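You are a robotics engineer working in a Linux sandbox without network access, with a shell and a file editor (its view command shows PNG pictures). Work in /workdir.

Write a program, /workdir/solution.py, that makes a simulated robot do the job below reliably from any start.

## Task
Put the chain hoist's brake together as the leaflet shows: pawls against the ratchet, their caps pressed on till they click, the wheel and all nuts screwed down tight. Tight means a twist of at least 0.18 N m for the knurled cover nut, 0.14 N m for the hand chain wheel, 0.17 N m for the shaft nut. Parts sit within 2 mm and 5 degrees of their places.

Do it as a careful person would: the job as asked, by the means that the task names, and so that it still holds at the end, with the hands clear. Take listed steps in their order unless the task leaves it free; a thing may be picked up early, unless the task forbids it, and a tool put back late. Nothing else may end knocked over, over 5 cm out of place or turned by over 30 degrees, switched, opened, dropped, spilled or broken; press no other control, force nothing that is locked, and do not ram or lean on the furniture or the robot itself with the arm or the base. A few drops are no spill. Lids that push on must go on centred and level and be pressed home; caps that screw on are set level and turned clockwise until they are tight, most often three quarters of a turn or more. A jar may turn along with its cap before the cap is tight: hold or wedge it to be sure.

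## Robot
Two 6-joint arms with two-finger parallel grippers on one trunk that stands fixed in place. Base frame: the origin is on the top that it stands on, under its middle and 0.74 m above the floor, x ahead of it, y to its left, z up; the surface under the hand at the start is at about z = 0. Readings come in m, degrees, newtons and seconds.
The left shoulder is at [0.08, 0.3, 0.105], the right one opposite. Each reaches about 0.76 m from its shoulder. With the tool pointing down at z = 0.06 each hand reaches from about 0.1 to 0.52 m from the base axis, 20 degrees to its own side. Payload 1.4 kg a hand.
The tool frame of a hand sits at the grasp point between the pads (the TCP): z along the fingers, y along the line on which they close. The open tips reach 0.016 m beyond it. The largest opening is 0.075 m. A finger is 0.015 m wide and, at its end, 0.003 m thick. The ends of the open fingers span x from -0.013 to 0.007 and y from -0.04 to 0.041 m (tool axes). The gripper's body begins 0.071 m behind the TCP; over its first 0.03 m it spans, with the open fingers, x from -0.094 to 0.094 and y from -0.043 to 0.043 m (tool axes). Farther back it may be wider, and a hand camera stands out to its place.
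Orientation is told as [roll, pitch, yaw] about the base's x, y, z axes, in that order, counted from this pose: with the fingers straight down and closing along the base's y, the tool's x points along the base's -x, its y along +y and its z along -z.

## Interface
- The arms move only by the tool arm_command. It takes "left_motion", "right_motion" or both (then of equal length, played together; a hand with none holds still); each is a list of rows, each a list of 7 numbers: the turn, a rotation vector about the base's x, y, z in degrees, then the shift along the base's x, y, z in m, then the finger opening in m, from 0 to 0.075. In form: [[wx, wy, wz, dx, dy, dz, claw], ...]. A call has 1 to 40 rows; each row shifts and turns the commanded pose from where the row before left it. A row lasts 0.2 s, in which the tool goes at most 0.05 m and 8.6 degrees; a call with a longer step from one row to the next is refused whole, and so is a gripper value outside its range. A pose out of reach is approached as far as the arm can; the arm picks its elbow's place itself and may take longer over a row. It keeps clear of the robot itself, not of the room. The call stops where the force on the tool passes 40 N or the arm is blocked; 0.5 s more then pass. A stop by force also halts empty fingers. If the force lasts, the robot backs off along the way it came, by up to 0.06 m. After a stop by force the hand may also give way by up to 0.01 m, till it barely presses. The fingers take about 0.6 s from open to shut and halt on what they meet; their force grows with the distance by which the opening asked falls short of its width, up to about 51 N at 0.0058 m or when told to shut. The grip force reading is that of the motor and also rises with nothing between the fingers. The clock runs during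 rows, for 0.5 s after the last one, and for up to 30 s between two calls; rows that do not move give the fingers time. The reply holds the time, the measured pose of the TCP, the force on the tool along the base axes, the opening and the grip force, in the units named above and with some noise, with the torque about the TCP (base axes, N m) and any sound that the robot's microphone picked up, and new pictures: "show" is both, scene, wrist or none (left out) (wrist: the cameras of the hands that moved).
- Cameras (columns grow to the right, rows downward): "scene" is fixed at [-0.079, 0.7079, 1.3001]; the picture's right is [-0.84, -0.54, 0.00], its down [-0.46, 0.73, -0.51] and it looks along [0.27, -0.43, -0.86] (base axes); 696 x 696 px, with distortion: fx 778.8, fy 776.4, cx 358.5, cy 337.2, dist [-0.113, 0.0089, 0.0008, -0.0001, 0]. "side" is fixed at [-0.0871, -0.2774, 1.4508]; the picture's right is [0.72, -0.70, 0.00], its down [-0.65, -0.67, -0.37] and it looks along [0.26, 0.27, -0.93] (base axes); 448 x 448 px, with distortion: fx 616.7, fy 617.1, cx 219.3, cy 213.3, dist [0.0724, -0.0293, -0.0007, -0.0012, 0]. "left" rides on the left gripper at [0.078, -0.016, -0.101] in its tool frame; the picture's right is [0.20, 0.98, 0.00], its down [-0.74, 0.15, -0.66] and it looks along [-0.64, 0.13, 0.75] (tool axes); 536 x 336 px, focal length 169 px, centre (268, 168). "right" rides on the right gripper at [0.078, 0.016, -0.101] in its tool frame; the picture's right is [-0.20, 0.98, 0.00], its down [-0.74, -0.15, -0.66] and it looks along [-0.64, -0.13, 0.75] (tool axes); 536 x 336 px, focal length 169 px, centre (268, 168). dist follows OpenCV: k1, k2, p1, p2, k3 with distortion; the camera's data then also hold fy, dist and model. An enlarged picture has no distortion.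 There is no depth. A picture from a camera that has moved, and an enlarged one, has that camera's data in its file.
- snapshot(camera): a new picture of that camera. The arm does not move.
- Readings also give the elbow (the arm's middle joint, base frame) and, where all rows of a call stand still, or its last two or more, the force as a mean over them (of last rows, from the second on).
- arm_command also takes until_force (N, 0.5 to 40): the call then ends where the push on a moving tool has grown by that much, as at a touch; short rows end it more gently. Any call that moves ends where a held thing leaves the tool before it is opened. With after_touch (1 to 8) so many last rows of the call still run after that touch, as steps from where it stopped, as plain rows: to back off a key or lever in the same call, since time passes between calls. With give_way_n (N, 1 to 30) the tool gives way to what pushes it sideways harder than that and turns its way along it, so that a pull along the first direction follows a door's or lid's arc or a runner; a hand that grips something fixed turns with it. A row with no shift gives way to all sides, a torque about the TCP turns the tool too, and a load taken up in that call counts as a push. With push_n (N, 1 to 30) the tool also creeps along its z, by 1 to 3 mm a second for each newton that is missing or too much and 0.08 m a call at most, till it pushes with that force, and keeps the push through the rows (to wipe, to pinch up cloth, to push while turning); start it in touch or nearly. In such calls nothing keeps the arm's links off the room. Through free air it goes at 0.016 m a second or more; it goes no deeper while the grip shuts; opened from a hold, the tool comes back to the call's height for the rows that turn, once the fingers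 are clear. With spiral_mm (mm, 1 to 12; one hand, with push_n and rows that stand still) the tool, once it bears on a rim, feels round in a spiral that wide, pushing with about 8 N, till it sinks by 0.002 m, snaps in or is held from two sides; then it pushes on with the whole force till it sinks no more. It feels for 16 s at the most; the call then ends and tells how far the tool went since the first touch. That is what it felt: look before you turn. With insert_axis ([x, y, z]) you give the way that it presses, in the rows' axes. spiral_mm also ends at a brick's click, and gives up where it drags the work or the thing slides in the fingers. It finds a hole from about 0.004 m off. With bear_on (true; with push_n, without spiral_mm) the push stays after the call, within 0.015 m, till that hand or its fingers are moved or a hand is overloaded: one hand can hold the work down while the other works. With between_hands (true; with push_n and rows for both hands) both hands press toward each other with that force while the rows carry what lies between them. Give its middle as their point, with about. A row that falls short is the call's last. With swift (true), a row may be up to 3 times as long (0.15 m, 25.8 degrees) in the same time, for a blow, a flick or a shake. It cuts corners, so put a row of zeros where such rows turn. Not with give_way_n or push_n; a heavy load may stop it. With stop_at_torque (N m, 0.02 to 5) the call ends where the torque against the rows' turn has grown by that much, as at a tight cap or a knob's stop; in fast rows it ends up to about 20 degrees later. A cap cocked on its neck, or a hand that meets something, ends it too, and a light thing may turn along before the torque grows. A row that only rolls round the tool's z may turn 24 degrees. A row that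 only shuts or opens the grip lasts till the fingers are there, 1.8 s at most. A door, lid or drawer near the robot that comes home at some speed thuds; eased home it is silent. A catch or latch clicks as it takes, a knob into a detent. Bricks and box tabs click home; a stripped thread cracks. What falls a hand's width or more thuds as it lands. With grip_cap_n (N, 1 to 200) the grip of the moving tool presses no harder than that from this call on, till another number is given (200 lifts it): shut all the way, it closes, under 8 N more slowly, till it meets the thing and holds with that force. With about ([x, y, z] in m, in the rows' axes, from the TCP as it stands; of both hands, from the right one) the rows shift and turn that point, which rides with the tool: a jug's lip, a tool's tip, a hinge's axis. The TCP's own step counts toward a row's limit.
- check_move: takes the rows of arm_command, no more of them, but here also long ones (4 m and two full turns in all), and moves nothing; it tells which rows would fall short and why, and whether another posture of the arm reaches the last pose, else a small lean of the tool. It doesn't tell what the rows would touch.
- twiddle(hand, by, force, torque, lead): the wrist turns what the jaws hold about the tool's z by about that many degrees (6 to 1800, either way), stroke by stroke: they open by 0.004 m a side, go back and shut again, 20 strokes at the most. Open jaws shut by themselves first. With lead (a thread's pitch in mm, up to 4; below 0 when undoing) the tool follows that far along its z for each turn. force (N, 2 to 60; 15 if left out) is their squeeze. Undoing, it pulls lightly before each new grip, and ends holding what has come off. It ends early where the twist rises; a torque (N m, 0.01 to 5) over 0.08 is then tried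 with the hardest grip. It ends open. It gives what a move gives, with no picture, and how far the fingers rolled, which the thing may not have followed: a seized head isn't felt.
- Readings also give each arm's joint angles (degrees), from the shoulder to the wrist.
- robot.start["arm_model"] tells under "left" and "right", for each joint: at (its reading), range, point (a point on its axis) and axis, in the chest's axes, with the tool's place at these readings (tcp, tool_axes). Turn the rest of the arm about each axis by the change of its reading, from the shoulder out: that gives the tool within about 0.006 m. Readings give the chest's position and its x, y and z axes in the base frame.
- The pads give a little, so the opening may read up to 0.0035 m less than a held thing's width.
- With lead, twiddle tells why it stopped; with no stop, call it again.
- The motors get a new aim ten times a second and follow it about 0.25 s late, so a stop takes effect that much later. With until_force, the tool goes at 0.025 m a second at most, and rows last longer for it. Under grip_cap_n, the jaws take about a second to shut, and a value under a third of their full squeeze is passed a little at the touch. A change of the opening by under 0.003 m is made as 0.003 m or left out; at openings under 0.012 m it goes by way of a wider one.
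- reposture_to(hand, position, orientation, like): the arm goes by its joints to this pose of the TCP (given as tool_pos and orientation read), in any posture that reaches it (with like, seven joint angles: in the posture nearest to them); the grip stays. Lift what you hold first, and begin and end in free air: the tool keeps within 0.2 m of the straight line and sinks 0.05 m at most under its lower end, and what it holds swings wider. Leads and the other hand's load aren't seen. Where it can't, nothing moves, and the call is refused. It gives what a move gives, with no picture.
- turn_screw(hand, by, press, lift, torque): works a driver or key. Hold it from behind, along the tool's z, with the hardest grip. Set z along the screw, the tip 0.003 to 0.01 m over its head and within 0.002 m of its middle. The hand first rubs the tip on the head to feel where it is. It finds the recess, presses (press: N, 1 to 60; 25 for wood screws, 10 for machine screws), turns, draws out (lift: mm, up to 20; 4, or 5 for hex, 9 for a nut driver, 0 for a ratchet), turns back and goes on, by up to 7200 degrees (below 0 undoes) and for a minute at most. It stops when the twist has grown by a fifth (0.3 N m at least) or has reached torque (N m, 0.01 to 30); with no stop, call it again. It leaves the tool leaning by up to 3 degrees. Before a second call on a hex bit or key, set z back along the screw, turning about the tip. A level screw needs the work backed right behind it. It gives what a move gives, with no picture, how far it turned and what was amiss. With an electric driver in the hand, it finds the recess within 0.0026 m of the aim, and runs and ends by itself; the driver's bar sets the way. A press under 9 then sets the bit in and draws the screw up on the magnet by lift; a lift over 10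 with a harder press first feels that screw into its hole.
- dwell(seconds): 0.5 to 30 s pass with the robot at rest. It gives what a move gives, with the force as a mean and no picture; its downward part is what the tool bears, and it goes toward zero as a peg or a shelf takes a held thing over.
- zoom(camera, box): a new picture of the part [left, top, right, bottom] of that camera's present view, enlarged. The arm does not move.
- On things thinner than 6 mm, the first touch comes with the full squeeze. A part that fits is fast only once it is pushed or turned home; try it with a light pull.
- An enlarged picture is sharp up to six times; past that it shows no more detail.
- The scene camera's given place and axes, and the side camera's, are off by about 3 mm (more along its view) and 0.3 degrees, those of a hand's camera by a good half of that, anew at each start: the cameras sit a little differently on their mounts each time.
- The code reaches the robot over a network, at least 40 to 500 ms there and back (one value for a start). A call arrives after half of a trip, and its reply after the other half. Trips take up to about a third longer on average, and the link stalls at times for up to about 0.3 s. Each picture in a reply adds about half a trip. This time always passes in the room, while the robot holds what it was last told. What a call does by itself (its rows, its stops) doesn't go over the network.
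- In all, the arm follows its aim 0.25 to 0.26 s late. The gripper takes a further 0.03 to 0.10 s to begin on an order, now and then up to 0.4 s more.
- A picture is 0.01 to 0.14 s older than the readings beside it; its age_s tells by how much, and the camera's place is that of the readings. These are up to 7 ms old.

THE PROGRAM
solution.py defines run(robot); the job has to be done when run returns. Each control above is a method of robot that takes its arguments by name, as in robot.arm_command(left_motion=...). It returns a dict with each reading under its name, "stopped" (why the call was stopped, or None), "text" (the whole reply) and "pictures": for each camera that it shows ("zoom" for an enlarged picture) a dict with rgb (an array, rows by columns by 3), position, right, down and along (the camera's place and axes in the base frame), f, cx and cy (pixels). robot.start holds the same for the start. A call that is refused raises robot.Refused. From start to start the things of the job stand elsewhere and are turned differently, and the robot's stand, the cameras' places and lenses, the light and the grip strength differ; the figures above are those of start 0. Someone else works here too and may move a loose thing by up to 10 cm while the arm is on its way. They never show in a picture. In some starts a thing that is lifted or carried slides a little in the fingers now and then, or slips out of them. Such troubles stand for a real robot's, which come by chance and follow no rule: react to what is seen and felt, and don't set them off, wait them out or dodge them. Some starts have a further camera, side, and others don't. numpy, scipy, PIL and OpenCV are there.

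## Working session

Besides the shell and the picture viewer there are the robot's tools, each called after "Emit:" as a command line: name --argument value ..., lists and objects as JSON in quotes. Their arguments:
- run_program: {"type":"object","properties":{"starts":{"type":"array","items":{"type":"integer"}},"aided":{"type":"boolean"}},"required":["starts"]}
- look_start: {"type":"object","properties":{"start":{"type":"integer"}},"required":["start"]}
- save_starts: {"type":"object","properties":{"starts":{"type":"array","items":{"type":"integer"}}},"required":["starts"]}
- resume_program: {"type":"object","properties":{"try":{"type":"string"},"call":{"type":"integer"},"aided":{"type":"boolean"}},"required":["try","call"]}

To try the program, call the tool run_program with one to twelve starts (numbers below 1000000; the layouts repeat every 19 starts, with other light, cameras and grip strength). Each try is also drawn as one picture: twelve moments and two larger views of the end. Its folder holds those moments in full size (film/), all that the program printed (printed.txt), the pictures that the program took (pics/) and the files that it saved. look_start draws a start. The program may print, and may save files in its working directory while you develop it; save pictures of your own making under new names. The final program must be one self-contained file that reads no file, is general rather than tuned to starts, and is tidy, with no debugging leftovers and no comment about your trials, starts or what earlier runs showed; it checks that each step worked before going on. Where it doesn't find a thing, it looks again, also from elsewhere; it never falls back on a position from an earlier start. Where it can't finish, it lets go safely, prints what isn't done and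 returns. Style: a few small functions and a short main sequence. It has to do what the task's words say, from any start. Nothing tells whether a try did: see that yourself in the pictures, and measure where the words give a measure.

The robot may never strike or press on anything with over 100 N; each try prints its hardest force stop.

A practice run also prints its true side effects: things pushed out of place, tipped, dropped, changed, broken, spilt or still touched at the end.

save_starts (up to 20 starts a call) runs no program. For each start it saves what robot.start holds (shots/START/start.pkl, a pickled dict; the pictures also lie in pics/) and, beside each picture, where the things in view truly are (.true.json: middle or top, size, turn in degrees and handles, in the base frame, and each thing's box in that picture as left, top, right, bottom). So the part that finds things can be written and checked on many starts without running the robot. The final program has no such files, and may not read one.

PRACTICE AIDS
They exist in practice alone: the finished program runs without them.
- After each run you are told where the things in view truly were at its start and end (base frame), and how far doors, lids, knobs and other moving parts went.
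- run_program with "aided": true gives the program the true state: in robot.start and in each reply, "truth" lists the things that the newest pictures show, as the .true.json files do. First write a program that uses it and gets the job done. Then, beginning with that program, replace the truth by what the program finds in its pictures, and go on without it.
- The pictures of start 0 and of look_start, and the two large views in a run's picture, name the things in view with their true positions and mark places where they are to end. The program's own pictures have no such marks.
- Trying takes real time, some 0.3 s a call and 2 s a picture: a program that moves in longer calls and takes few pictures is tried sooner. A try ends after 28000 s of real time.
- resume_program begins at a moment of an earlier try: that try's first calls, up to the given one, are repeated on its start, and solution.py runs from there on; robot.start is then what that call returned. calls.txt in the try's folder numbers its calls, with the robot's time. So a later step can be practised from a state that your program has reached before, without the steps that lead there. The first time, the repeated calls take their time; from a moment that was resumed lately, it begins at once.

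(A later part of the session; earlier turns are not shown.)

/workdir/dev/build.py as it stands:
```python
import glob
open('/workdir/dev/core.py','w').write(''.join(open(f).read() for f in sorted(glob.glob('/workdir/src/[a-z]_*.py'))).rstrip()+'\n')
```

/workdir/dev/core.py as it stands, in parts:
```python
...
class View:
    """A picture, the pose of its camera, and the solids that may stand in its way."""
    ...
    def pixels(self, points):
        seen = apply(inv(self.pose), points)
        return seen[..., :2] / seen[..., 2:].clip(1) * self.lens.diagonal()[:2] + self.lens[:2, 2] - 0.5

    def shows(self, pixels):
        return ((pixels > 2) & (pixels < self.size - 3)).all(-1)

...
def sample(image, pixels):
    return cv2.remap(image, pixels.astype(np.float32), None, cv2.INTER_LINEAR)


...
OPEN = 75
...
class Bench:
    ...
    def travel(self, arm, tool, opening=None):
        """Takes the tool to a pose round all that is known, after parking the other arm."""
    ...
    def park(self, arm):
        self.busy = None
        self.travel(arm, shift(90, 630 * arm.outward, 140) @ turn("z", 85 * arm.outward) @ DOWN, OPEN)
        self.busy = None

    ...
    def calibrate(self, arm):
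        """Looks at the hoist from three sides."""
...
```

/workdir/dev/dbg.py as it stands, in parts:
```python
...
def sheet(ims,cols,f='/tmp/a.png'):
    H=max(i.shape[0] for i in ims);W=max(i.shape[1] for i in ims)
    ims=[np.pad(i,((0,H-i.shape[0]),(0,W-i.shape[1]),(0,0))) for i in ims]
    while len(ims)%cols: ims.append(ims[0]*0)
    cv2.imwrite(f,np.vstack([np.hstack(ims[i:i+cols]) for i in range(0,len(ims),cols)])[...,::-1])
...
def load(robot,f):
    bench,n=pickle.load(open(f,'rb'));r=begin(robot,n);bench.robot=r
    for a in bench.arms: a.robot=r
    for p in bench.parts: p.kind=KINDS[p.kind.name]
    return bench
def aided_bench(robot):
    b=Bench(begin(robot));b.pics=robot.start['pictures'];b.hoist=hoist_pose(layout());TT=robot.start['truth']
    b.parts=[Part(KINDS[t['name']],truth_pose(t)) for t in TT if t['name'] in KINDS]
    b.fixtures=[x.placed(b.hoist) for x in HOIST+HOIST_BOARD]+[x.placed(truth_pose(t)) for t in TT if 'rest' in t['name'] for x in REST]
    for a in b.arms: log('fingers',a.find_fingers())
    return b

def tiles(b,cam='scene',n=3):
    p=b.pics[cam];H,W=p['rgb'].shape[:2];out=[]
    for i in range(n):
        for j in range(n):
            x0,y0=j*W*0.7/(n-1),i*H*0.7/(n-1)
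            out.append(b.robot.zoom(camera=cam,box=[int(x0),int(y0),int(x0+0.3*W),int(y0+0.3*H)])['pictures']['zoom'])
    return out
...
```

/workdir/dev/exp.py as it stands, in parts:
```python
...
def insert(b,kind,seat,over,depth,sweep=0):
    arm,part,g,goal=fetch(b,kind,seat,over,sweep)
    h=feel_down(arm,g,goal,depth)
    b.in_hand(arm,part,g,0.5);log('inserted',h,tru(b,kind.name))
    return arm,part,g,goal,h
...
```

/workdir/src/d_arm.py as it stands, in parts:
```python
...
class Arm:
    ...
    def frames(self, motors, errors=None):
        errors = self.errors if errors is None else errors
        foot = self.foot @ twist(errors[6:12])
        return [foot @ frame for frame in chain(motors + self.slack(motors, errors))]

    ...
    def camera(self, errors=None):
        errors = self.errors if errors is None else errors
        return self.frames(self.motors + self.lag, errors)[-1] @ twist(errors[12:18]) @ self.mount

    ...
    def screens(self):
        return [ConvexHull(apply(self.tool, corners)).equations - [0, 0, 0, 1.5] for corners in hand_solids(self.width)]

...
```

```bash
cd /workdir; ls runs | tail -8; ls shots | tr '\n' ' '; cat tr.py; cat dev/m.py; cat > /tmp/t.py <<'E'
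import sys;sys.path.insert(0,'/workdir/dev')
from dbg import *
ims=[]
for r in ('028_start1','028_start4'):
    w,t,tr=pickle.load(open(f'/workdir/runs/{r}/tiles.pkl','rb'))
    ims.append((255*(w['rgb']/255)**0.8).astype(np.uint8));print(w['position'],t[0]['rgb'].shape,t[0]['f'],w['f'])
sheet(ims,2)
E
python3 /tmp/t.py
```

```text
023_start0
024_start0
024_start20
025_start0
026_start0
027_start0
028_start1
028_start4
0 1 10 11 12 13 14 15 16 17 18 2 3 4 5 6 7 8 9 import json,glob
for s in range(19):
    T={}
    L=[]
    for f in glob.glob(f'shots/{s}/pics/*.true.json'):
        for t in json.load(open(f))['things']:
            k=(t['name'],tuple(t['centre']))
            T[k]=t
    print(s, ' | '.join(f"{t['name'][:9]} {t['centre'][0]:.3f},{t['centre'][1]:.3f},{t['yaw']:.0f}" for k,t in sorted(T.items()) if t['name'] not in ('brake hub','friction disc','bronze bush','ratchet ring','check washer')))
import sys,cv2,numpy as np
# usage: m.py cols width files...
cols=int(sys.argv[1]);W=int(sys.argv[2]);ims=[cv2.imread(f) for f in sys.argv[3:]]
ims=[cv2.resize(i,(W,int(i.shape[0]*W/i.shape[1])),interpolation=cv2.INTER_AREA if W<i.shape[1] else cv2.INTER_CUBIC) for i in ims]
H=max(i.shape[0] for i in ims)
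ims=[np.pad(i,((0,H-i.shape[0]),(0,0),(0,0))) for i in ims]
for i,f in zip(ims,sys.argv[3:]): cv2.putText(i,f.split('/')[-1][:-4],(3,14),0,0.5,(0,255,255),1)
while len(ims)%cols: ims.append(ims[0]*0)
cv2.imwrite('/tmp/a.png',np.vstack([np.hstack(ims[i:i+cols]) for i in range(0,len(ims),cols)]))
[0.25 0.98 0.71] (696, 696, 3) 1836.2 625.0
[-0.13  0.43  0.92] (696, 696, 3) 1941.1 652.7
```

View /tmp/a.png

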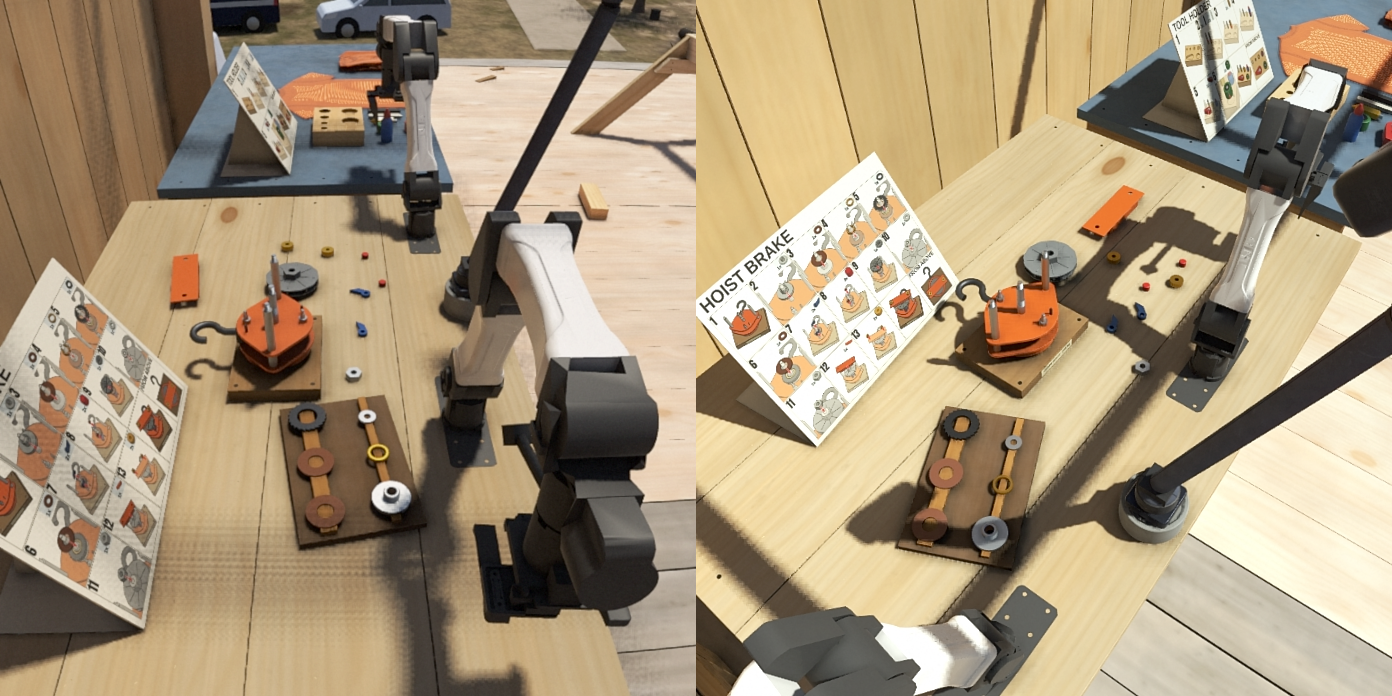

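```bash
cd /workdir; cp solution.py dev/driver_aided.py; cat > solution.py <<'E'
import sys; sys.path.insert(0,'/workdir/dev')
from dbg import *
def run(robot):
    b=aided_bench(robot)
    for a in b.arms: b.park(a)
    pickle.dump((b.robot.snapshot(camera='scene')['pictures']['scene'],tiles(b,n=4),robot.start['truth']),open('tiles.pkl','wb'))
E
python3 dev/m.py 5 300 $(for i in 0 2 3 5 6 7 8 9 10 11 12 13 14 15 16 17 18; do ls shots/$i/pics/*scene.png; done)
```

```text
(no output)
```

View /tmp/a.png

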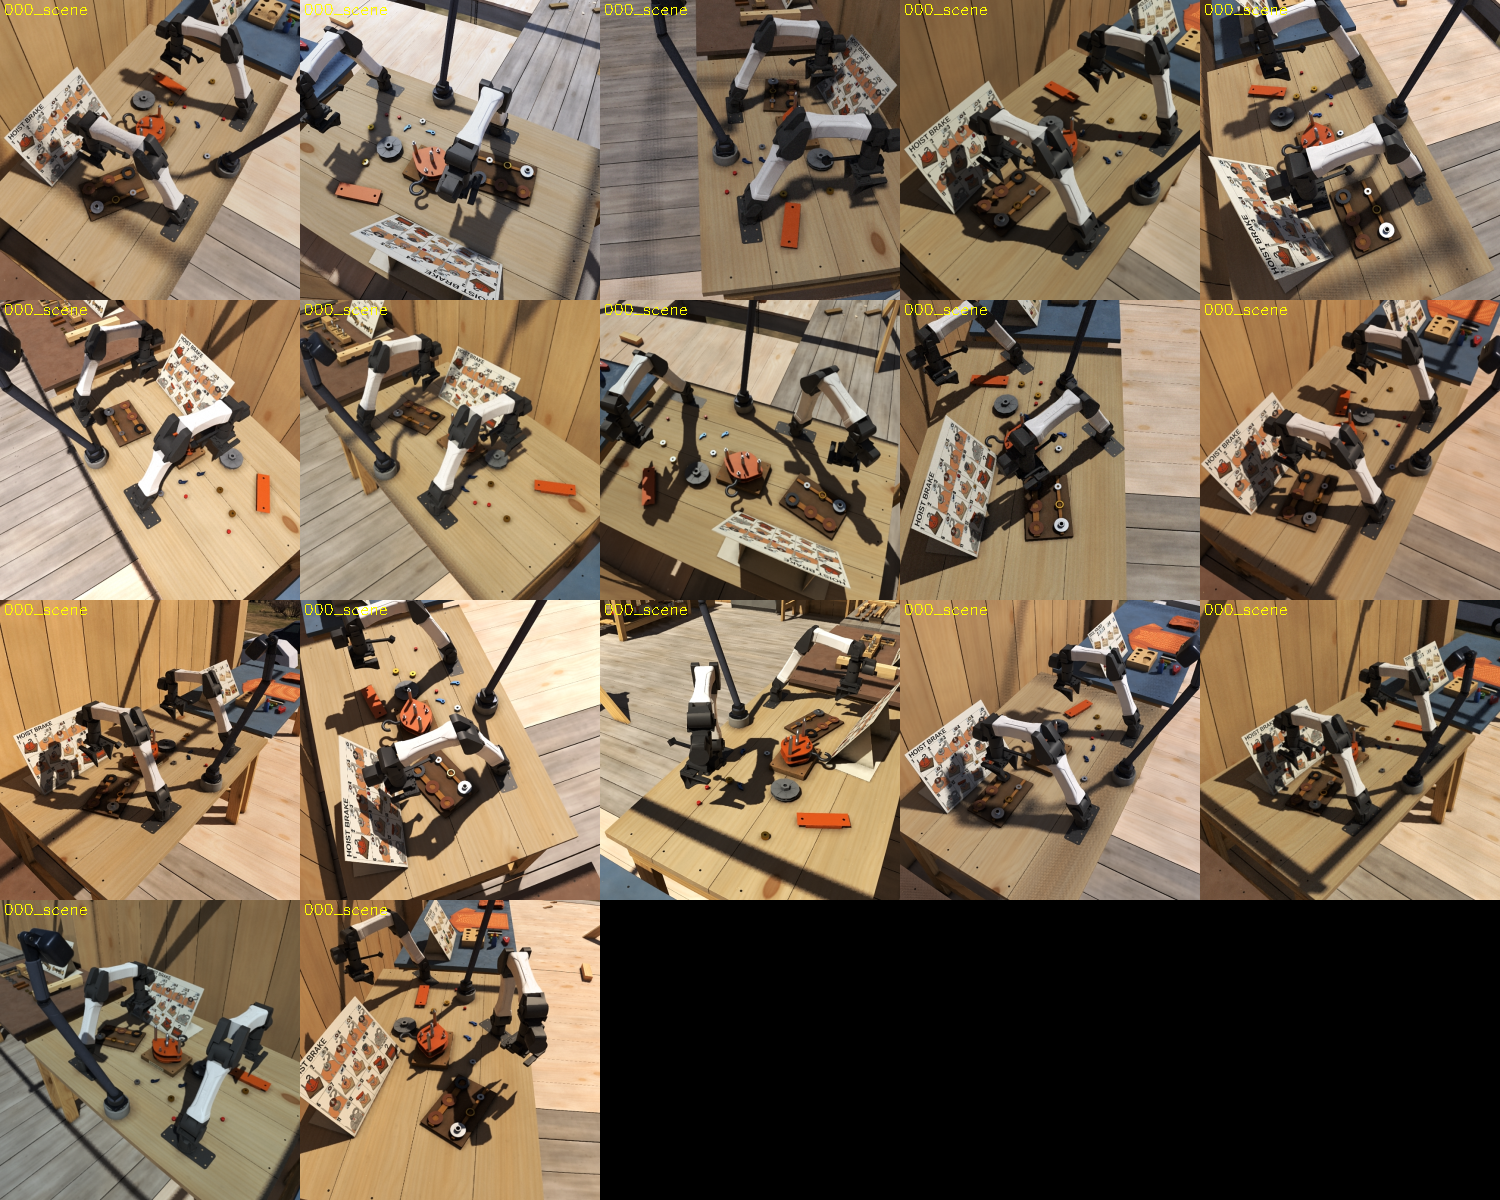

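```bash
cd /workdir; cat > solution.py <<'E'
import sys; sys.path.insert(0,'/workdir/dev')
from dbg import *
import dbg,traceback
def run(robot):
    b=aided_bench(robot);out={'truth':robot.start['truth']}
    for a in b.arms: b.park(a)
    out['scene']=(b.robot.snapshot(camera='scene')['pictures']['scene'],tiles(b,n=4));out['wrist']=[]
    try:
        for a in b.arms[::-1]:
            b.calibrate(a)
            for swing in (-75,-10):
                b.travel(a,a.frames(np.array([swing*a.outward,-25,115,86,0,0.]))[-1],OPEN)
                T=[b.robot.zoom(camera=a.side,box=[x,y,x+214,y+134])['pictures']['zoom'] for x in (0,161,322) for y in (0,101,202)]
                out['wrist'].append((T,a.camera(),a.screens()))
    except Exception as e: print(repr(e))
    out['truth2']=dbg.SPY.truth
    pickle.dump(out,open('survey.pkl','wb'))
E
python3 dev/build.py; df -h /workdir | tail -1
```

```text
/dev/vda        252G  2.6G   79G   4% /
```

Emit:
run_program --starts '[0,2,3,5,7,10,11,13,16,18]' --aided true

```text
start 0: the program ran to its end; ended at 52 s after 74 calls; force stops 0; side effects: none; picture: runs/029_start0/film.png
truly, at the start (base frame, m): brake hub middle [0.356, 0.449, 0.03], turned -123.0 degrees; friction disc middle [0.433, 0.403, 0.023], turned -123.0 degrees; friction disc middle [0.387, 0.331, 0.023], turned -123.0 degrees; bronze bush middle [0.313, 0.382, 0.024], turned -123.0 degrees; ratchet ring middle [0.338, 0.256, 0.024], turned -123.0 degrees; check washer middle [0.272, 0.32, 0.023], turned -123.0 degrees; pawl middle [0.218, -0.125, 0.004], turned -79.0 degrees; pawl middle [0.311, -0.098, 0.004], turned -75.0 degrees; wheel guard middle [0.45, -0.26, 0.009], turned 173.0 degrees; pawl cap middle [0.317,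 -0.181, 0.006], turned -78.0 degrees; knurled cover nut middle [0.382, -0.164, 0.007], turned -86.0 degrees; pawl cap middle [0.127, -0.219, 0.006], turned 119.0 degrees; knurled cover nut middle [0.279, -0.396, 0.007], turned 31.0 degrees; hand chain wheel middle [0.499, -0.104, 0.02], turned -2.0 degrees; shaft nut middle [0.1, -0.002, 0.006], turned -113.0 degrees; brake parts rest middle [0.348, 0.354, 0.011], turned -123.0 degrees
truly, at the end (base frame, m): brake hub middle [0.356, 0.449, 0.03], turned -123.0 degrees; friction disc middle [0.433, 0.403, 0.023], turned -123.0 degrees; friction disc middle [0.387, 0.331, 0.023], turned -123.0 degrees; bronze bush middle [0.313, 0.382, 0.024], turned -123.0 degrees; ratchet ring middle [0.338, 0.256, 0.024], turned -123.0 degrees; check washer middle [0.272, 0.32, 0.023], turned -123.0 degrees; pawl middle [0.218, -0.125, 0.004], turned -79.0 degrees; pawl middle [0.311, -0.098, 0.004], turned -75.0 degrees; wheel guard middle [0.45, -0.26, 0.009], turned 173.0 degrees; pawl cap middle [0.317, -0.181, 0.006], turned -78.0 degrees; knurled cover nut middle [0.382, -0.164, 0.007], turned -86.0 degrees; pawl cap middle [0.127, -0.219, 0.006], turned 119.0 degrees; knurled cover nut middle [0.279, -0.396, 0.007], turned 31.0 degrees; hand chain wheel middle [0.499, -0.104, 0.02], turned -2.0 degrees; shaft nut middle [0.1, -0.002, 0.006], turned -113.0 degrees; brake parts rest middle [0.348, 0.354, 0.011], turned -123.0 degrees

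start 2: the program ran to its end; ended at 67 s after 70 calls; force stops 0; side effects: none; picture: runs/029_start2/film.png
truly, at the start (base frame, m): brake hub middle [0.204, 0.489, 0.03], turned -83.0 degrees; friction disc middle [0.293, 0.503, 0.023], turned -83.0 degrees; friction disc middle [0.304, 0.418, 0.023], turned -83.0 degrees; bronze bush middle [0.215, 0.41, 0.024], turned -83.0 degrees; ratchet ring middle [0.316, 0.33, 0.024], turned -83.0 degrees; check washer middle [0.224, 0.335, 0.023], turned -83.0 degrees; pawl middle [0.204, 0.047, 0.004], turned -124.0 degrees; pawl middle [0.23, -0.057, 0.004], turned -60.0 degrees; wheel guard middle [0.582, -0.061, 0.009], turned 106.0 degrees; pawl cap middle [0.21, -0.185, 0.006], turned -3.0 degrees; knurled cover nut middle [0.303, -0.204, 0.007], turned -97.0 degrees; pawl cap middle [0.196, -0.123, 0.006], turned 153.0 degrees; knurled cover nut middle [0.459, -0.119, 0.007], turned 0.0 degrees; hand chain wheel middle [0.356, -0.064, 0.02], turned -5.0 degrees; shaft nut middle [0.168, -0.015, 0.006], turned -19.0 degrees; brake parts rest middle [0.26, 0.41, 0.011], turned -83.0 degrees
truly, at the end (base frame, m): brake hub middle [0.204, 0.489, 0.03], turned -83.0 degrees; friction disc middle [0.293, 0.503, 0.023], turned -83.0 degrees; friction disc middle [0.304, 0.418, 0.023], turned -83.0 degrees; bronze bush middle [0.215, 0.41, 0.024], turned -83.0 degrees; ratchet ring middle [0.316, 0.33, 0.024], turned -83.0 degrees; check washer middle [0.224, 0.335, 0.023], turned -83.0 degrees; pawl middle [0.204, 0.047, 0.004], turned -124.0 degrees; pawl middle [0.23, -0.057, 0.004], turned -60.0 degrees; wheel guard middle [0.582, -0.061, 0.009], turned 106.0 degrees; pawl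 cap middle [0.21, -0.185, 0.006], turned -3.0 degrees; knurled cover nut middle [0.303, -0.204, 0.007], turned -97.0 degrees; pawl cap middle [0.196, -0.123, 0.006], turned 153.0 degrees; knurled cover nut middle [0.459, -0.119, 0.007], turned 0.0 degrees; hand chain wheel middle [0.356, -0.064, 0.02], turned -5.0 degrees; shaft nut middle [0.168, -0.015, 0.006], turned -19.0 degrees; brake parts rest middle [0.26, 0.41, 0.011], turned -83.0 degrees

start 3: the program ran to its end; ended at 51 s after 70 calls; force stops 0; side effects: none; picture: runs/029_start3/film.png
truly, at the start (base frame, m): brake hub middle [0.268, 0.466, 0.03], turned -101.0 degrees; friction disc middle [0.357, 0.453, 0.023], turned -101.0 degrees; friction disc middle [0.342, 0.368, 0.023], turned -101.0 degrees; bronze bush middle [0.254, 0.388, 0.024], turned -101.0 degrees; ratchet ring middle [0.325, 0.281, 0.024], turned -101.0 degrees; check washer middle [0.24, 0.314, 0.023], turned -101.0 degrees; pawl middle [0.147, -0.037, 0.004], turned -86.0 degrees; pawl middle [0.082, -0.034, 0.004], turned -80.0 degrees; wheel guard middle [0.196, -0.353, 0.009], turned 74.0 degrees; pawl cap middle [0.029, -0.094, 0.006], turned 60.0 degrees; knurled cover nut middle [0.194, -0.219, 0.007], turned -106.0 degrees; pawl cap middle [-0.007, -0.181, 0.006], turned -177.0 degrees; knurled cover nut middle [0.367, -0.226, 0.007], turned 18.0 degrees; hand chain wheel middle [0.368, -0.072, 0.02], turned 166.0 degrees; shaft nut middle [0.152, 0.034, 0.006], turned 126.0 degrees; brake parts rest middle [0.297, 0.374, 0.011], turned -101.0 degrees
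truly, at the end (base frame, m): brake hub middle [0.268, 0.466, 0.03], turned -101.0 degrees; friction disc middle [0.357, 0.453, 0.023], turned -101.0 degrees; friction disc middle [0.342, 0.368, 0.023], turned -101.0 degrees; bronze bush middle [0.254, 0.388, 0.024], turned -101.0 degrees; ratchet ring middle [0.325, 0.281, 0.024], turned -101.0 degrees; check washer middle [0.24, 0.314, 0.023], turned -101.0 degrees; pawl middle [0.147, -0.037, 0.004], turned -86.0 degrees; pawl middle [0.082, -0.034, 0.004], turned -80.0 degrees; wheel guard middle [0.196, -0.353, 0.009], turned 74.0 degrees; pawl cap middle [0.029, -0.094, 0.006], turned 60.0 degrees; knurled cover nut middle [0.194, -0.219, 0.007], turned -106.0 degrees; pawl cap middle [-0.007, -0.181, 0.006], turned -177.0 degrees; knurled cover nut middle [0.367, -0.226, 0.007], turned 18.0 degrees; hand chain wheel middle [0.368, -0.072, 0.02], turned 166.0 degrees; shaft nut middle [0.152, 0.034, 0.006], turned 126.0 degrees; brake parts rest middle [0.297, 0.374, 0.011], turned -101.0 degrees

start 5: the program ran to its end; ended at 58 s after 70 calls; force stops 0; side effects: none; picture: runs/029_start5/film.png
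truly, at the start (base frame, m): brake hub middle [0.338, 0.421, 0.03], turned -94.0 degrees; friction disc middle [0.428, 0.418, 0.023], turned -94.0 degrees; friction disc middle [0.422, 0.332, 0.023], turned -94.0 degrees; bronze bush middle [0.332, 0.341, 0.024], turned -94.0 degrees; ratchet ring middle [0.416, 0.243, 0.024], turned -94.0 degrees; check washer middle [0.327, 0.266, 0.023], turned -94.0 degrees; pawl middle [0.2, -0.046, 0.004], turned -63.0 degrees; pawl middle [0.367, -0.109, 0.004], turned -116.0 degrees; wheel guard middle [0.594, -0.266, 0.009], turned -3.0 degrees; pawl cap middle [0.155, -0.237, 0.006], turned -164.0 degrees; knurled cover nut middle [0.307, -0.248, 0.007], turned 11.0 degrees; pawl cap middle [0.227, -0.192, 0.006], turned 2.0 degrees; knurled cover nut middle [0.202, -0.362, 0.007], turned 164.0 degrees; hand chain wheel middle [0.492, -0.053, 0.02], turned -126.0 degrees; shaft nut middle [0.179, -0.108, 0.006], turned -47.0 degrees; brake parts rest middle [0.377, 0.333, 0.011], turned -94.0 degrees
truly, at the end (base frame, m): brake hub middle [0.338, 0.421, 0.03], turned -94.0 degrees; friction disc middle [0.428, 0.418, 0.023], turned -94.0 degrees; friction disc middle [0.422, 0.332, 0.023], turned -94.0 degrees; bronze bush middle [0.332, 0.341, 0.024], turned -94.0 degrees; ratchet ring middle [0.416, 0.243, 0.024], turned -94.0 degrees; check washer middle [0.327, 0.266, 0.023], turned -94.0 degrees; pawl middle [0.2, -0.046, 0.004], turned -63.0 degrees; pawl middle [0.367, -0.109, 0.004], turned -116.0 degrees; wheel guard middle [0.594, -0.266, 0.009], turned -3.0 degrees; pawl cap middle [0.155, -0.237, 0.006], turned -164.0 degrees; knurled cover nut middle [0.307, -0.248, 0.007], turned 11.0 degrees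; pawl cap middle [0.227, -0.192, 0.006], turned 2.0 degrees; knurled cover nut middle [0.202, -0.362, 0.007], turned 164.0 degrees; hand chain wheel middle [0.492, -0.053, 0.02], turned -126.0 degrees; shaft nut middle [0.179, -0.108, 0.006], turned -47.0 degrees; brake parts rest middle [0.377, 0.333, 0.011], turned -94.0 degrees

start 7: the program ran to its end; ended at 47 s after 70 calls; force stops 0; side effects: none; picture: runs/029_start7/film.png
truly, at the start (base frame, m): brake hub middle [0.174, 0.207, 0.03], turned -94.0 degrees; friction disc middle [0.264, 0.204, 0.023], turned -94.0 degrees; friction disc middle [0.258, 0.118, 0.023], turned -94.0 degrees; bronze bush middle [0.169, 0.127, 0.024], turned -94.0 degrees; ratchet ring middle [0.252, 0.029, 0.024], turned -94.0 degrees; check washer middle [0.164, 0.052, 0.023], turned -94.0 degrees; pawl middle [0.266, -0.306, 0.004], turned -73.0 degrees; pawl middle [0.356, -0.318, 0.004], turned -59.0 degrees; wheel guard middle [0.518, -0.543, 0.009], turned -135.0 degrees; pawl cap middle [0.235, -0.369, 0.006], turned -98.0 degrees; knurled cover nut middle [0.347, -0.536, 0.007], turned 175.0 degrees; pawl cap middle [0.288, -0.584, 0.006], turned -31.0 degrees; knurled cover nut middle [0.373, -0.427, 0.007], turned 75.0 degrees; hand chain wheel middle [0.515, -0.339, 0.02], turned 79.0 degrees; shaft nut middle [0.154, -0.302, 0.006], turned 66.0 degrees; brake parts rest middle [0.213, 0.119, 0.011], turned -94.0 degrees
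truly, at the end (base frame, m): brake hub middle [0.174, 0.207, 0.03], turned -94.0 degrees; friction disc middle [0.264, 0.204, 0.023], turned -94.0 degrees; friction disc middle [0.258, 0.118, 0.023], turned -94.0 degrees; bronze bush middle [0.169, 0.127, 0.024], turned -94.0 degrees; ratchet ring middle [0.252, 0.029, 0.024], turned -94.0 degrees; check washer middle [0.164, 0.052, 0.023], turned -94.0 degrees; pawl middle [0.266, -0.306, 0.004], turned -73.0 degrees; pawl middle [0.356, -0.318, 0.004], turned -59.0 degrees; wheel guard middle [0.518, -0.543, 0.009], turned -135.0 degrees; pawl cap middle [0.235, -0.369, 0.006], turned -98.0 degrees; knurled cover nut middle [0.347, -0.536, 0.007], turned 175.0 degrees; pawl cap middle [0.288, -0.584, 0.006], turned -31.0 degrees; knurled cover nut middle [0.373, -0.427, 0.007], turned 75.0 degrees; hand chain wheel middle [0.515, -0.339, 0.02], turned 79.0 degrees; brake parts rest middle [0.213, 0.119, 0.011], turned -94.0 degrees

start 10: the program ran to its end; ended at 19 s after 23 calls; force stops 0; side effects: none; picture: runs/029_start10/film.png
truly, at the start (base frame, m): brake hub middle [0.45, 0.483, 0.03], turned -126.0 degrees; friction disc middle [0.525, 0.433, 0.023], turned -126.0 degrees; friction disc middle [0.474, 0.363, 0.023], turned -126.0 degrees; bronze bush middle [0.403, 0.419, 0.024], turned -126.0 degrees; ratchet ring middle [0.422, 0.291, 0.024], turned -126.0 degrees; check washer middle [0.359, 0.358, 0.023], turned -126.0 degrees; pawl middle [0.182, 0.178, 0.004], turned -102.0 degrees; pawl middle [0.241, 0.008, 0.004], turned -149.0 degrees; wheel guard middle [0.241, -0.272, 0.009], turned -44.0 degrees; pawl cap middle [0.16, -0.023, 0.006], turned -137.0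 degrees; knurled cover nut middle [0.125, -0.054, 0.007], turned -151.0 degrees; pawl cap middle [0.065, -0.106, 0.006], turned -124.0 degrees; knurled cover nut middle [0.139, -0.157, 0.007], turned 143.0 degrees; hand chain wheel middle [0.27, -0.098, 0.02], turned -138.0 degrees; shaft nut middle [0.239, 0.223, 0.006], turned 158.0 degrees; brake parts rest middle [0.437, 0.388, 0.011], turned -126.0 degrees
truly, at the end (base frame, m): brake hub middle [0.45, 0.483, 0.03], turned -126.0 degrees; friction disc middle [0.525, 0.433, 0.023], turned -126.0 degrees; friction disc middle [0.474, 0.363, 0.023], turned -126.0 degrees; bronze bush middle [0.403, 0.419, 0.024], turned -126.0 degrees; ratchet ring middle [0.422, 0.291, 0.024], turned -126.0 degrees; check washer middle [0.359, 0.358, 0.023], turned -126.0 degrees; pawl middle [0.182, 0.178, 0.004], turned -102.0 degrees; pawl middle [0.241, 0.008, 0.004], turned -149.0 degrees; wheel guard middle [0.241, -0.272, 0.009], turned -44.0 degrees; pawl cap middle [0.16, -0.023, 0.006], turned -137.0 degrees; knurled cover nut middle [0.125, -0.054, 0.007], turned -151.0 degrees; pawl cap middle [0.065, -0.106, 0.006], turned -124.0 degrees; knurled cover nut middle [0.139, -0.157, 0.007], turned 143.0 degrees; hand chain wheel middle [0.27, -0.098, 0.02], turned -138.0 degrees; shaft nut middle [0.239, 0.223, 0.006], turned 158.0 degrees; brake parts rest middle [0.437, 0.388, 0.011], turned -126.0 degrees
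Trouble("the right hand's camera does not recognise the hoist")

start 11: the program ran to its end; ended at 56 s after 74 calls; force stops 0; side effects: none; picture: runs/029_start11/film.png
truly, at the start (base frame, m): brake hub middle [0.291, 0.444, 0.03], turned -81.0 degrees; friction disc middle [0.379, 0.46, 0.023], turned -81.0 degrees; friction disc middle [0.392, 0.375, 0.023], turned -81.0 degrees; bronze bush middle [0.303, 0.365, 0.024], turned -81.0 degrees; ratchet ring middle [0.405, 0.287, 0.024], turned -81.0 degrees; check washer middle [0.314, 0.291, 0.023], turned -81.0 degrees; pawl middle [0.255, -0.084, 0.004], turned -80.0 degrees; pawl middle [0.19, -0.052, 0.004], turned -59.0 degrees; wheel guard middle [0.489, -0.182, 0.009], turned 109.0 degrees; pawl cap middle [0.175, -0.177, 0.006], turned 72.0 degrees; knurled cover nut middle [0.398, -0.256, 0.007], turned -152.0 degrees; pawl cap middle [0.172, -0.239, 0.006], turned 173.0 degrees; knurled cover nut middle [0.314, -0.391, 0.007], turned 109.0 degrees; hand chain wheel middle [0.351, -0.145, 0.02], turned -96.0 degrees; shaft nut middle [0.105, 0.063, 0.006], turned 126.0 degrees; brake parts rest middle [0.348, 0.367, 0.011], turned -81.0 degrees
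truly, at the end (base frame, m): brake hub middle [0.291, 0.444, 0.03], turned -81.0 degrees; friction disc middle [0.379, 0.46, 0.023], turned -81.0 degrees; friction disc middle [0.392, 0.375, 0.023], turned -81.0 degrees; bronze bush middle [0.303, 0.365, 0.024], turned -81.0 degrees; ratchet ring middle [0.405, 0.287, 0.024], turned -81.0 degrees; check washer middle [0.314, 0.291, 0.023], turned -81.0 degrees; pawl middle [0.255, -0.084, 0.004], turned -80.0 degrees; pawl middle [0.19, -0.052, 0.004], turned -59.0 degrees; wheel guard middle [0.489, -0.182, 0.009], turned 109.0 degrees; pawl cap middle [0.175, -0.177, 0.006], turned 72.0 degrees; knurled cover nut middle [0.398, -0.256, 0.007], turned -152.0 degrees; pawl cap middle [0.172, -0.239, 0.006], turned 173.0 degrees; knurled cover nut middle [0.314, -0.391, 0.007], turned 109.0 degrees; hand chain wheel middle [0.351, -0.145, 0.02], turned -96.0 degrees; shaft nut middle [0.105, 0.063, 0.006], turned 126.0 degrees; brake parts rest middle [0.348, 0.367, 0.011], turned -81.0 degrees

start 13: the program ran to its end; ended at 54 s after 74 calls; force stops 0; side effects: none; picture: runs/029_start13/film.png
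truly, at the start (base frame, m): brake hub middle [0.223, 0.337, 0.03], turned -68.0 degrees; friction disc middle [0.306, 0.373, 0.023], turned -68.0 degrees; friction disc middle [0.338, 0.293, 0.023], turned -68.0 degrees; bronze bush middle [0.253, 0.262, 0.024], turned -68.0 degrees; ratchet ring middle [0.371, 0.21, 0.024], turned -68.0 degrees; check washer middle [0.281, 0.193, 0.023], turned -68.0 degrees; pawl middle [0.18, -0.086, 0.004], turned -80.0 degrees; pawl middle [0.086, -0.156, 0.004], turned -61.0 degrees; wheel guard middle [0.458, -0.176, 0.009], turned 100.0 degrees; pawl cap middle [0.18, -0.141, 0.006], turned 50.0 degrees; knurled cover nut middle [0.252, -0.269, 0.007], turned -146.0 degrees; pawl cap middle [0.195, -0.416, 0.006], turned -77.0 degrees; knurled cover nut middle [0.321, -0.311, 0.007], turned 102.0 degrees; hand chain wheel middle [0.305, -0.178, 0.02], turned -94.0 degrees; shaft nut middle [0.123, -0.024, 0.006], turned -83.0 degrees; brake parts rest middle [0.297, 0.274, 0.011], turned -68.0 degrees
truly, at the end (base frame, m): brake hub middle [0.223, 0.337, 0.03], turned -68.0 degrees; friction disc middle [0.306, 0.373, 0.023], turned -68.0 degrees; friction disc middle [0.338, 0.293, 0.023], turned -68.0 degrees; bronze bush middle [0.253, 0.262, 0.024], turned -68.0 degrees; ratchet ring middle [0.371, 0.21, 0.024], turned -68.0 degrees; check washer middle [0.281, 0.193, 0.023], turned -68.0 degrees; pawl middle [0.18, -0.086, 0.004], turned -80.0 degrees; pawl middle [0.086, -0.156, 0.004], turned -61.0 degrees; wheel guard middle [0.458, -0.176, 0.009], turned 100.0 degrees; pawl cap middle [0.18, -0.141, 0.006], turned 50.0 degrees; knurled cover nut middle [0.252, -0.269, 0.007], turned -146.0 degrees;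 pawl cap middle [0.195, -0.416, 0.006], turned -77.0 degrees; knurled cover nut middle [0.321, -0.311, 0.007], turned 102.0 degrees; hand chain wheel middle [0.305, -0.178, 0.02], turned -94.0 degrees; shaft nut middle [0.123, -0.024, 0.006], turned -83.0 degrees; brake parts rest middle [0.297, 0.274, 0.011], turned -68.0 degrees

start 16: the program ran to its end; ended at 69 s after 70 calls; force stops 0; side effects: none; picture: runs/029_start16/film.png
truly, at the start (base frame, m): brake hub middle [0.257, 0.378, 0.03], turned -75.0 degrees; friction disc middle [0.343, 0.405, 0.023], turned -75.0 degrees; friction disc middle [0.365, 0.322, 0.023], turned -75.0 degrees; bronze bush middle [0.278, 0.301, 0.024], turned -75.0 degrees; ratchet ring middle [0.389, 0.236, 0.024], turned -75.0 degrees; check washer middle [0.297, 0.229, 0.023], turned -75.0 degrees; pawl middle [0.307, -0.156, 0.004], turned -63.0 degrees; pawl middle [0.357, -0.092, 0.004], turned -88.0 degrees; wheel guard middle [0.276, -0.428, 0.009], turned -164.0 degrees; pawl cap middle [0.261, -0.28, 0.006], turned 32.0 degrees; knurled cover nut middle [0.472, -0.24, 0.007], turned -142.0 degrees; pawl cap middle [0.252, -0.197, 0.006], turned -116.0 degrees; knurled cover nut middle [0.307, -0.256, 0.007], turned 152.0 degrees; hand chain wheel middle [0.449, -0.111, 0.02], turned -6.0 degrees; shaft nut middle [0.175, -0.009, 0.006], turned -78.0 degrees; brake parts rest middle [0.322, 0.308, 0.011], turned -75.0 degrees
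truly, at the end (base frame, m): brake hub middle [0.257, 0.378, 0.03], turned -75.0 degrees; friction disc middle [0.343, 0.405, 0.023], turned -75.0 degrees; friction disc middle [0.365, 0.322, 0.023], turned -75.0 degrees; bronze bush middle [0.278, 0.301, 0.024], turned -75.0 degrees; ratchet ring middle [0.389, 0.236, 0.024], turned -75.0 degrees; check washer middle [0.297, 0.229, 0.023], turned -75.0 degrees; pawl middle [0.307, -0.156, 0.004], turned -63.0 degrees; wheel guard middle [0.276, -0.428, 0.009], turned -164.0 degrees; pawl cap middle [0.261, -0.28, 0.006], turned 32.0 degrees; knurled cover nut middle [0.472, -0.24, 0.007], turned -142.0 degrees; pawl cap middle [0.252, -0.197, 0.006], turned -116.0 degrees; knurled cover nut middle [0.307, -0.256, 0.007], turned 152.0 degrees; shaft nut middle [0.175, -0.009, 0.006], turned -78.0 degrees; brake parts rest middle [0.322, 0.308, 0.011], turned -75.0 degrees; chalk flask middle [0.1, -0.98, 0.051], turned -90.0 degrees; hoist brake leaflet middle [0.564, 0.239, 0.133], turned -87.0 degrees

start 18: the program ran to its end; ended at 61 s after 70 calls; force stops 0; side effects: none; picture: runs/029_start18/film.png
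truly, at the start (base frame, m): brake hub middle [0.522, 0.569, 0.03], turned -162.0 degrees; friction disc middle [0.553, 0.485, 0.023], turned -162.0 degrees; friction disc middle [0.471, 0.458, 0.023], turned -162.0 degrees; bronze bush middle [0.446, 0.544, 0.024], turned -162.0 degrees; ratchet ring middle [0.387, 0.43, 0.024], turned -162.0 degrees; check washer middle [0.375, 0.521, 0.023], turned -162.0 degrees; pawl middle [0.2, 0.244, 0.004], turned -126.0 degrees; pawl middle [0.114, 0.187, 0.004], turned -113.0 degrees; wheel guard middle [0.18, -0.148, 0.009], turned -132.0 degrees; pawl cap middle [0.07, 0.074, 0.006], turned 98.0 degrees; knurled cover nut middle [0.207, -0.008, 0.007], turned 129.0 degrees; pawl cap middle [0.002, -0.08, 0.006], turned -55.0 degrees; knurled cover nut middle [0.116, -0.017, 0.007], turned -155.0 degrees; hand chain wheel middle [0.384, 0.008, 0.02], turned -65.0 degrees; shaft nut middle [0.277, 0.368, 0.006], turned -90.0 degrees; brake parts rest middle [0.455, 0.5, 0.011], turned -162.0 degrees
truly, at the end (base frame, m): brake hub middle [0.522, 0.569, 0.03], turned -162.0 degrees; friction disc middle [0.553, 0.485, 0.023], turned -162.0 degrees; friction disc middle [0.471, 0.458, 0.023], turned -162.0 degrees; bronze bush middle [0.446, 0.544, 0.024], turned -162.0 degrees; ratchet ring middle [0.387, 0.43, 0.024], turned -162.0 degrees; check washer middle [0.375, 0.521, 0.023], turned -162.0 degrees; pawl middle [0.2, 0.244, 0.004], turned -126.0 degrees; pawl middle [0.114, 0.187, 0.004], turned -113.0 degrees; wheel guard middle [0.18, -0.148, 0.009], turned -132.0 degrees; pawl cap middle [0.07, 0.074, 0.006], turned 98.0 degrees; knurled cover nut middle [0.207, -0.008, 0.007], turned 129.0 degrees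; pawl cap middle [0.002, -0.08, 0.006], turned -55.0 degrees; knurled cover nut middle [0.116, -0.017, 0.007], turned -155.0 degrees; hand chain wheel middle [0.384, 0.008, 0.02], turned -65.0 degrees; shaft nut middle [0.277, 0.368, 0.006], turned -90.0 degrees; tool holder leaflet middle [-0.255, -0.579, 0.133], turned -135.0 degrees
```

```bash
cd /workdir; ls runs | tail -10 | tr '\n' ' '; for d in runs/029_*; do echo $d $(stat -c %y $d/survey.pkl | cut -c12-19) $(grep gauge $d/dev.txt | awk '{print $5}'); done
```

```text
029_start0 029_start10 029_start11 029_start13 029_start16 029_start18 029_start2 029_start3 029_start5 029_start7 runs/029_start0 23:46:02 0.66 0.65 0.66 0.56 0.56 0.57
runs/029_start10 23:44:13 0.22
runs/029_start11 23:45:32 0.61 0.61 0.64 0.7 0.7 0.7
runs/029_start13 23:46:24 0.67 0.68 0.69 0.54 0.54 0.54
runs/029_start16 23:46:09 0.64 0.7 0.74 0.7
runs/029_start18 23:45:47 0.66 0.57 0.58 0.6
runs/029_start2 23:46:27 0.64 0.7 0.72 0.71
runs/029_start3 23:45:56 0.67 0.61 0.63 0.59
runs/029_start5 23:45:39 0.63 0.62 0.61 0.62
runs/029_start7 23:45:51 0.6 0.63 0.59 0.63
```

```bash
cd /workdir
cat > dev/sv.py <<'E'
import sys;sys.path.insert(0,'/workdir/dev')
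from dbg import *
import glob
SS=[0,1,2,3,4,5,7,10,11,13,16,18]
def load_survey(s):
    if s in (1,4):
        w,t,tr=pickle.load(open(f'/workdir/runs/028_start{s}/tiles.pkl','rb'));o=dict(scene=(w,t),truth=tr,wrist=[])
    else: o=pickle.load(open(glob.glob(f'/workdir/runs/0[23][09]_start{s}/survey.pkl')[-1],'rb'))
    groups=[[View(t) for t in o['scene'][1]]]+[[View(t,c,sc) for t in T] for T,c,sc in o['wrist']]
    return groups,o['truth'],o
E
cat > /tmp/t.py <<'E'
import sys;sys.path.insert(0,'/workdir/dev')
from sv import *
G=np.stack([*np.meshgrid(np.arange(720,-100,-2.),np.arange(700,-700,-2.),indexing='ij'),np.full((410,700),6.)],-1)
def plan(views):
    im=np.zeros((*G.shape[:2],3),np.float32)
    for v in views:
        px=v.pixels(G.reshape(-1,3)).reshape(*G.shape[:2],2);m=v.shows(px)
        im[m]=sample(v.image,px)[m]
    return im
ims=[]
for s in (16,18):
    groups,tr,o=load_survey(s)
    ims+=[(255*(plan(g)/255)**0.7).astype(np.uint8) for g in groups]+[np.zeros((410,700,3),np.uint8)]*(s==16)
sheet([cv2.resize(i,(560,328)) for i in ims],3)
E
python3 /tmp/t.py
```

```text
(no output)
```

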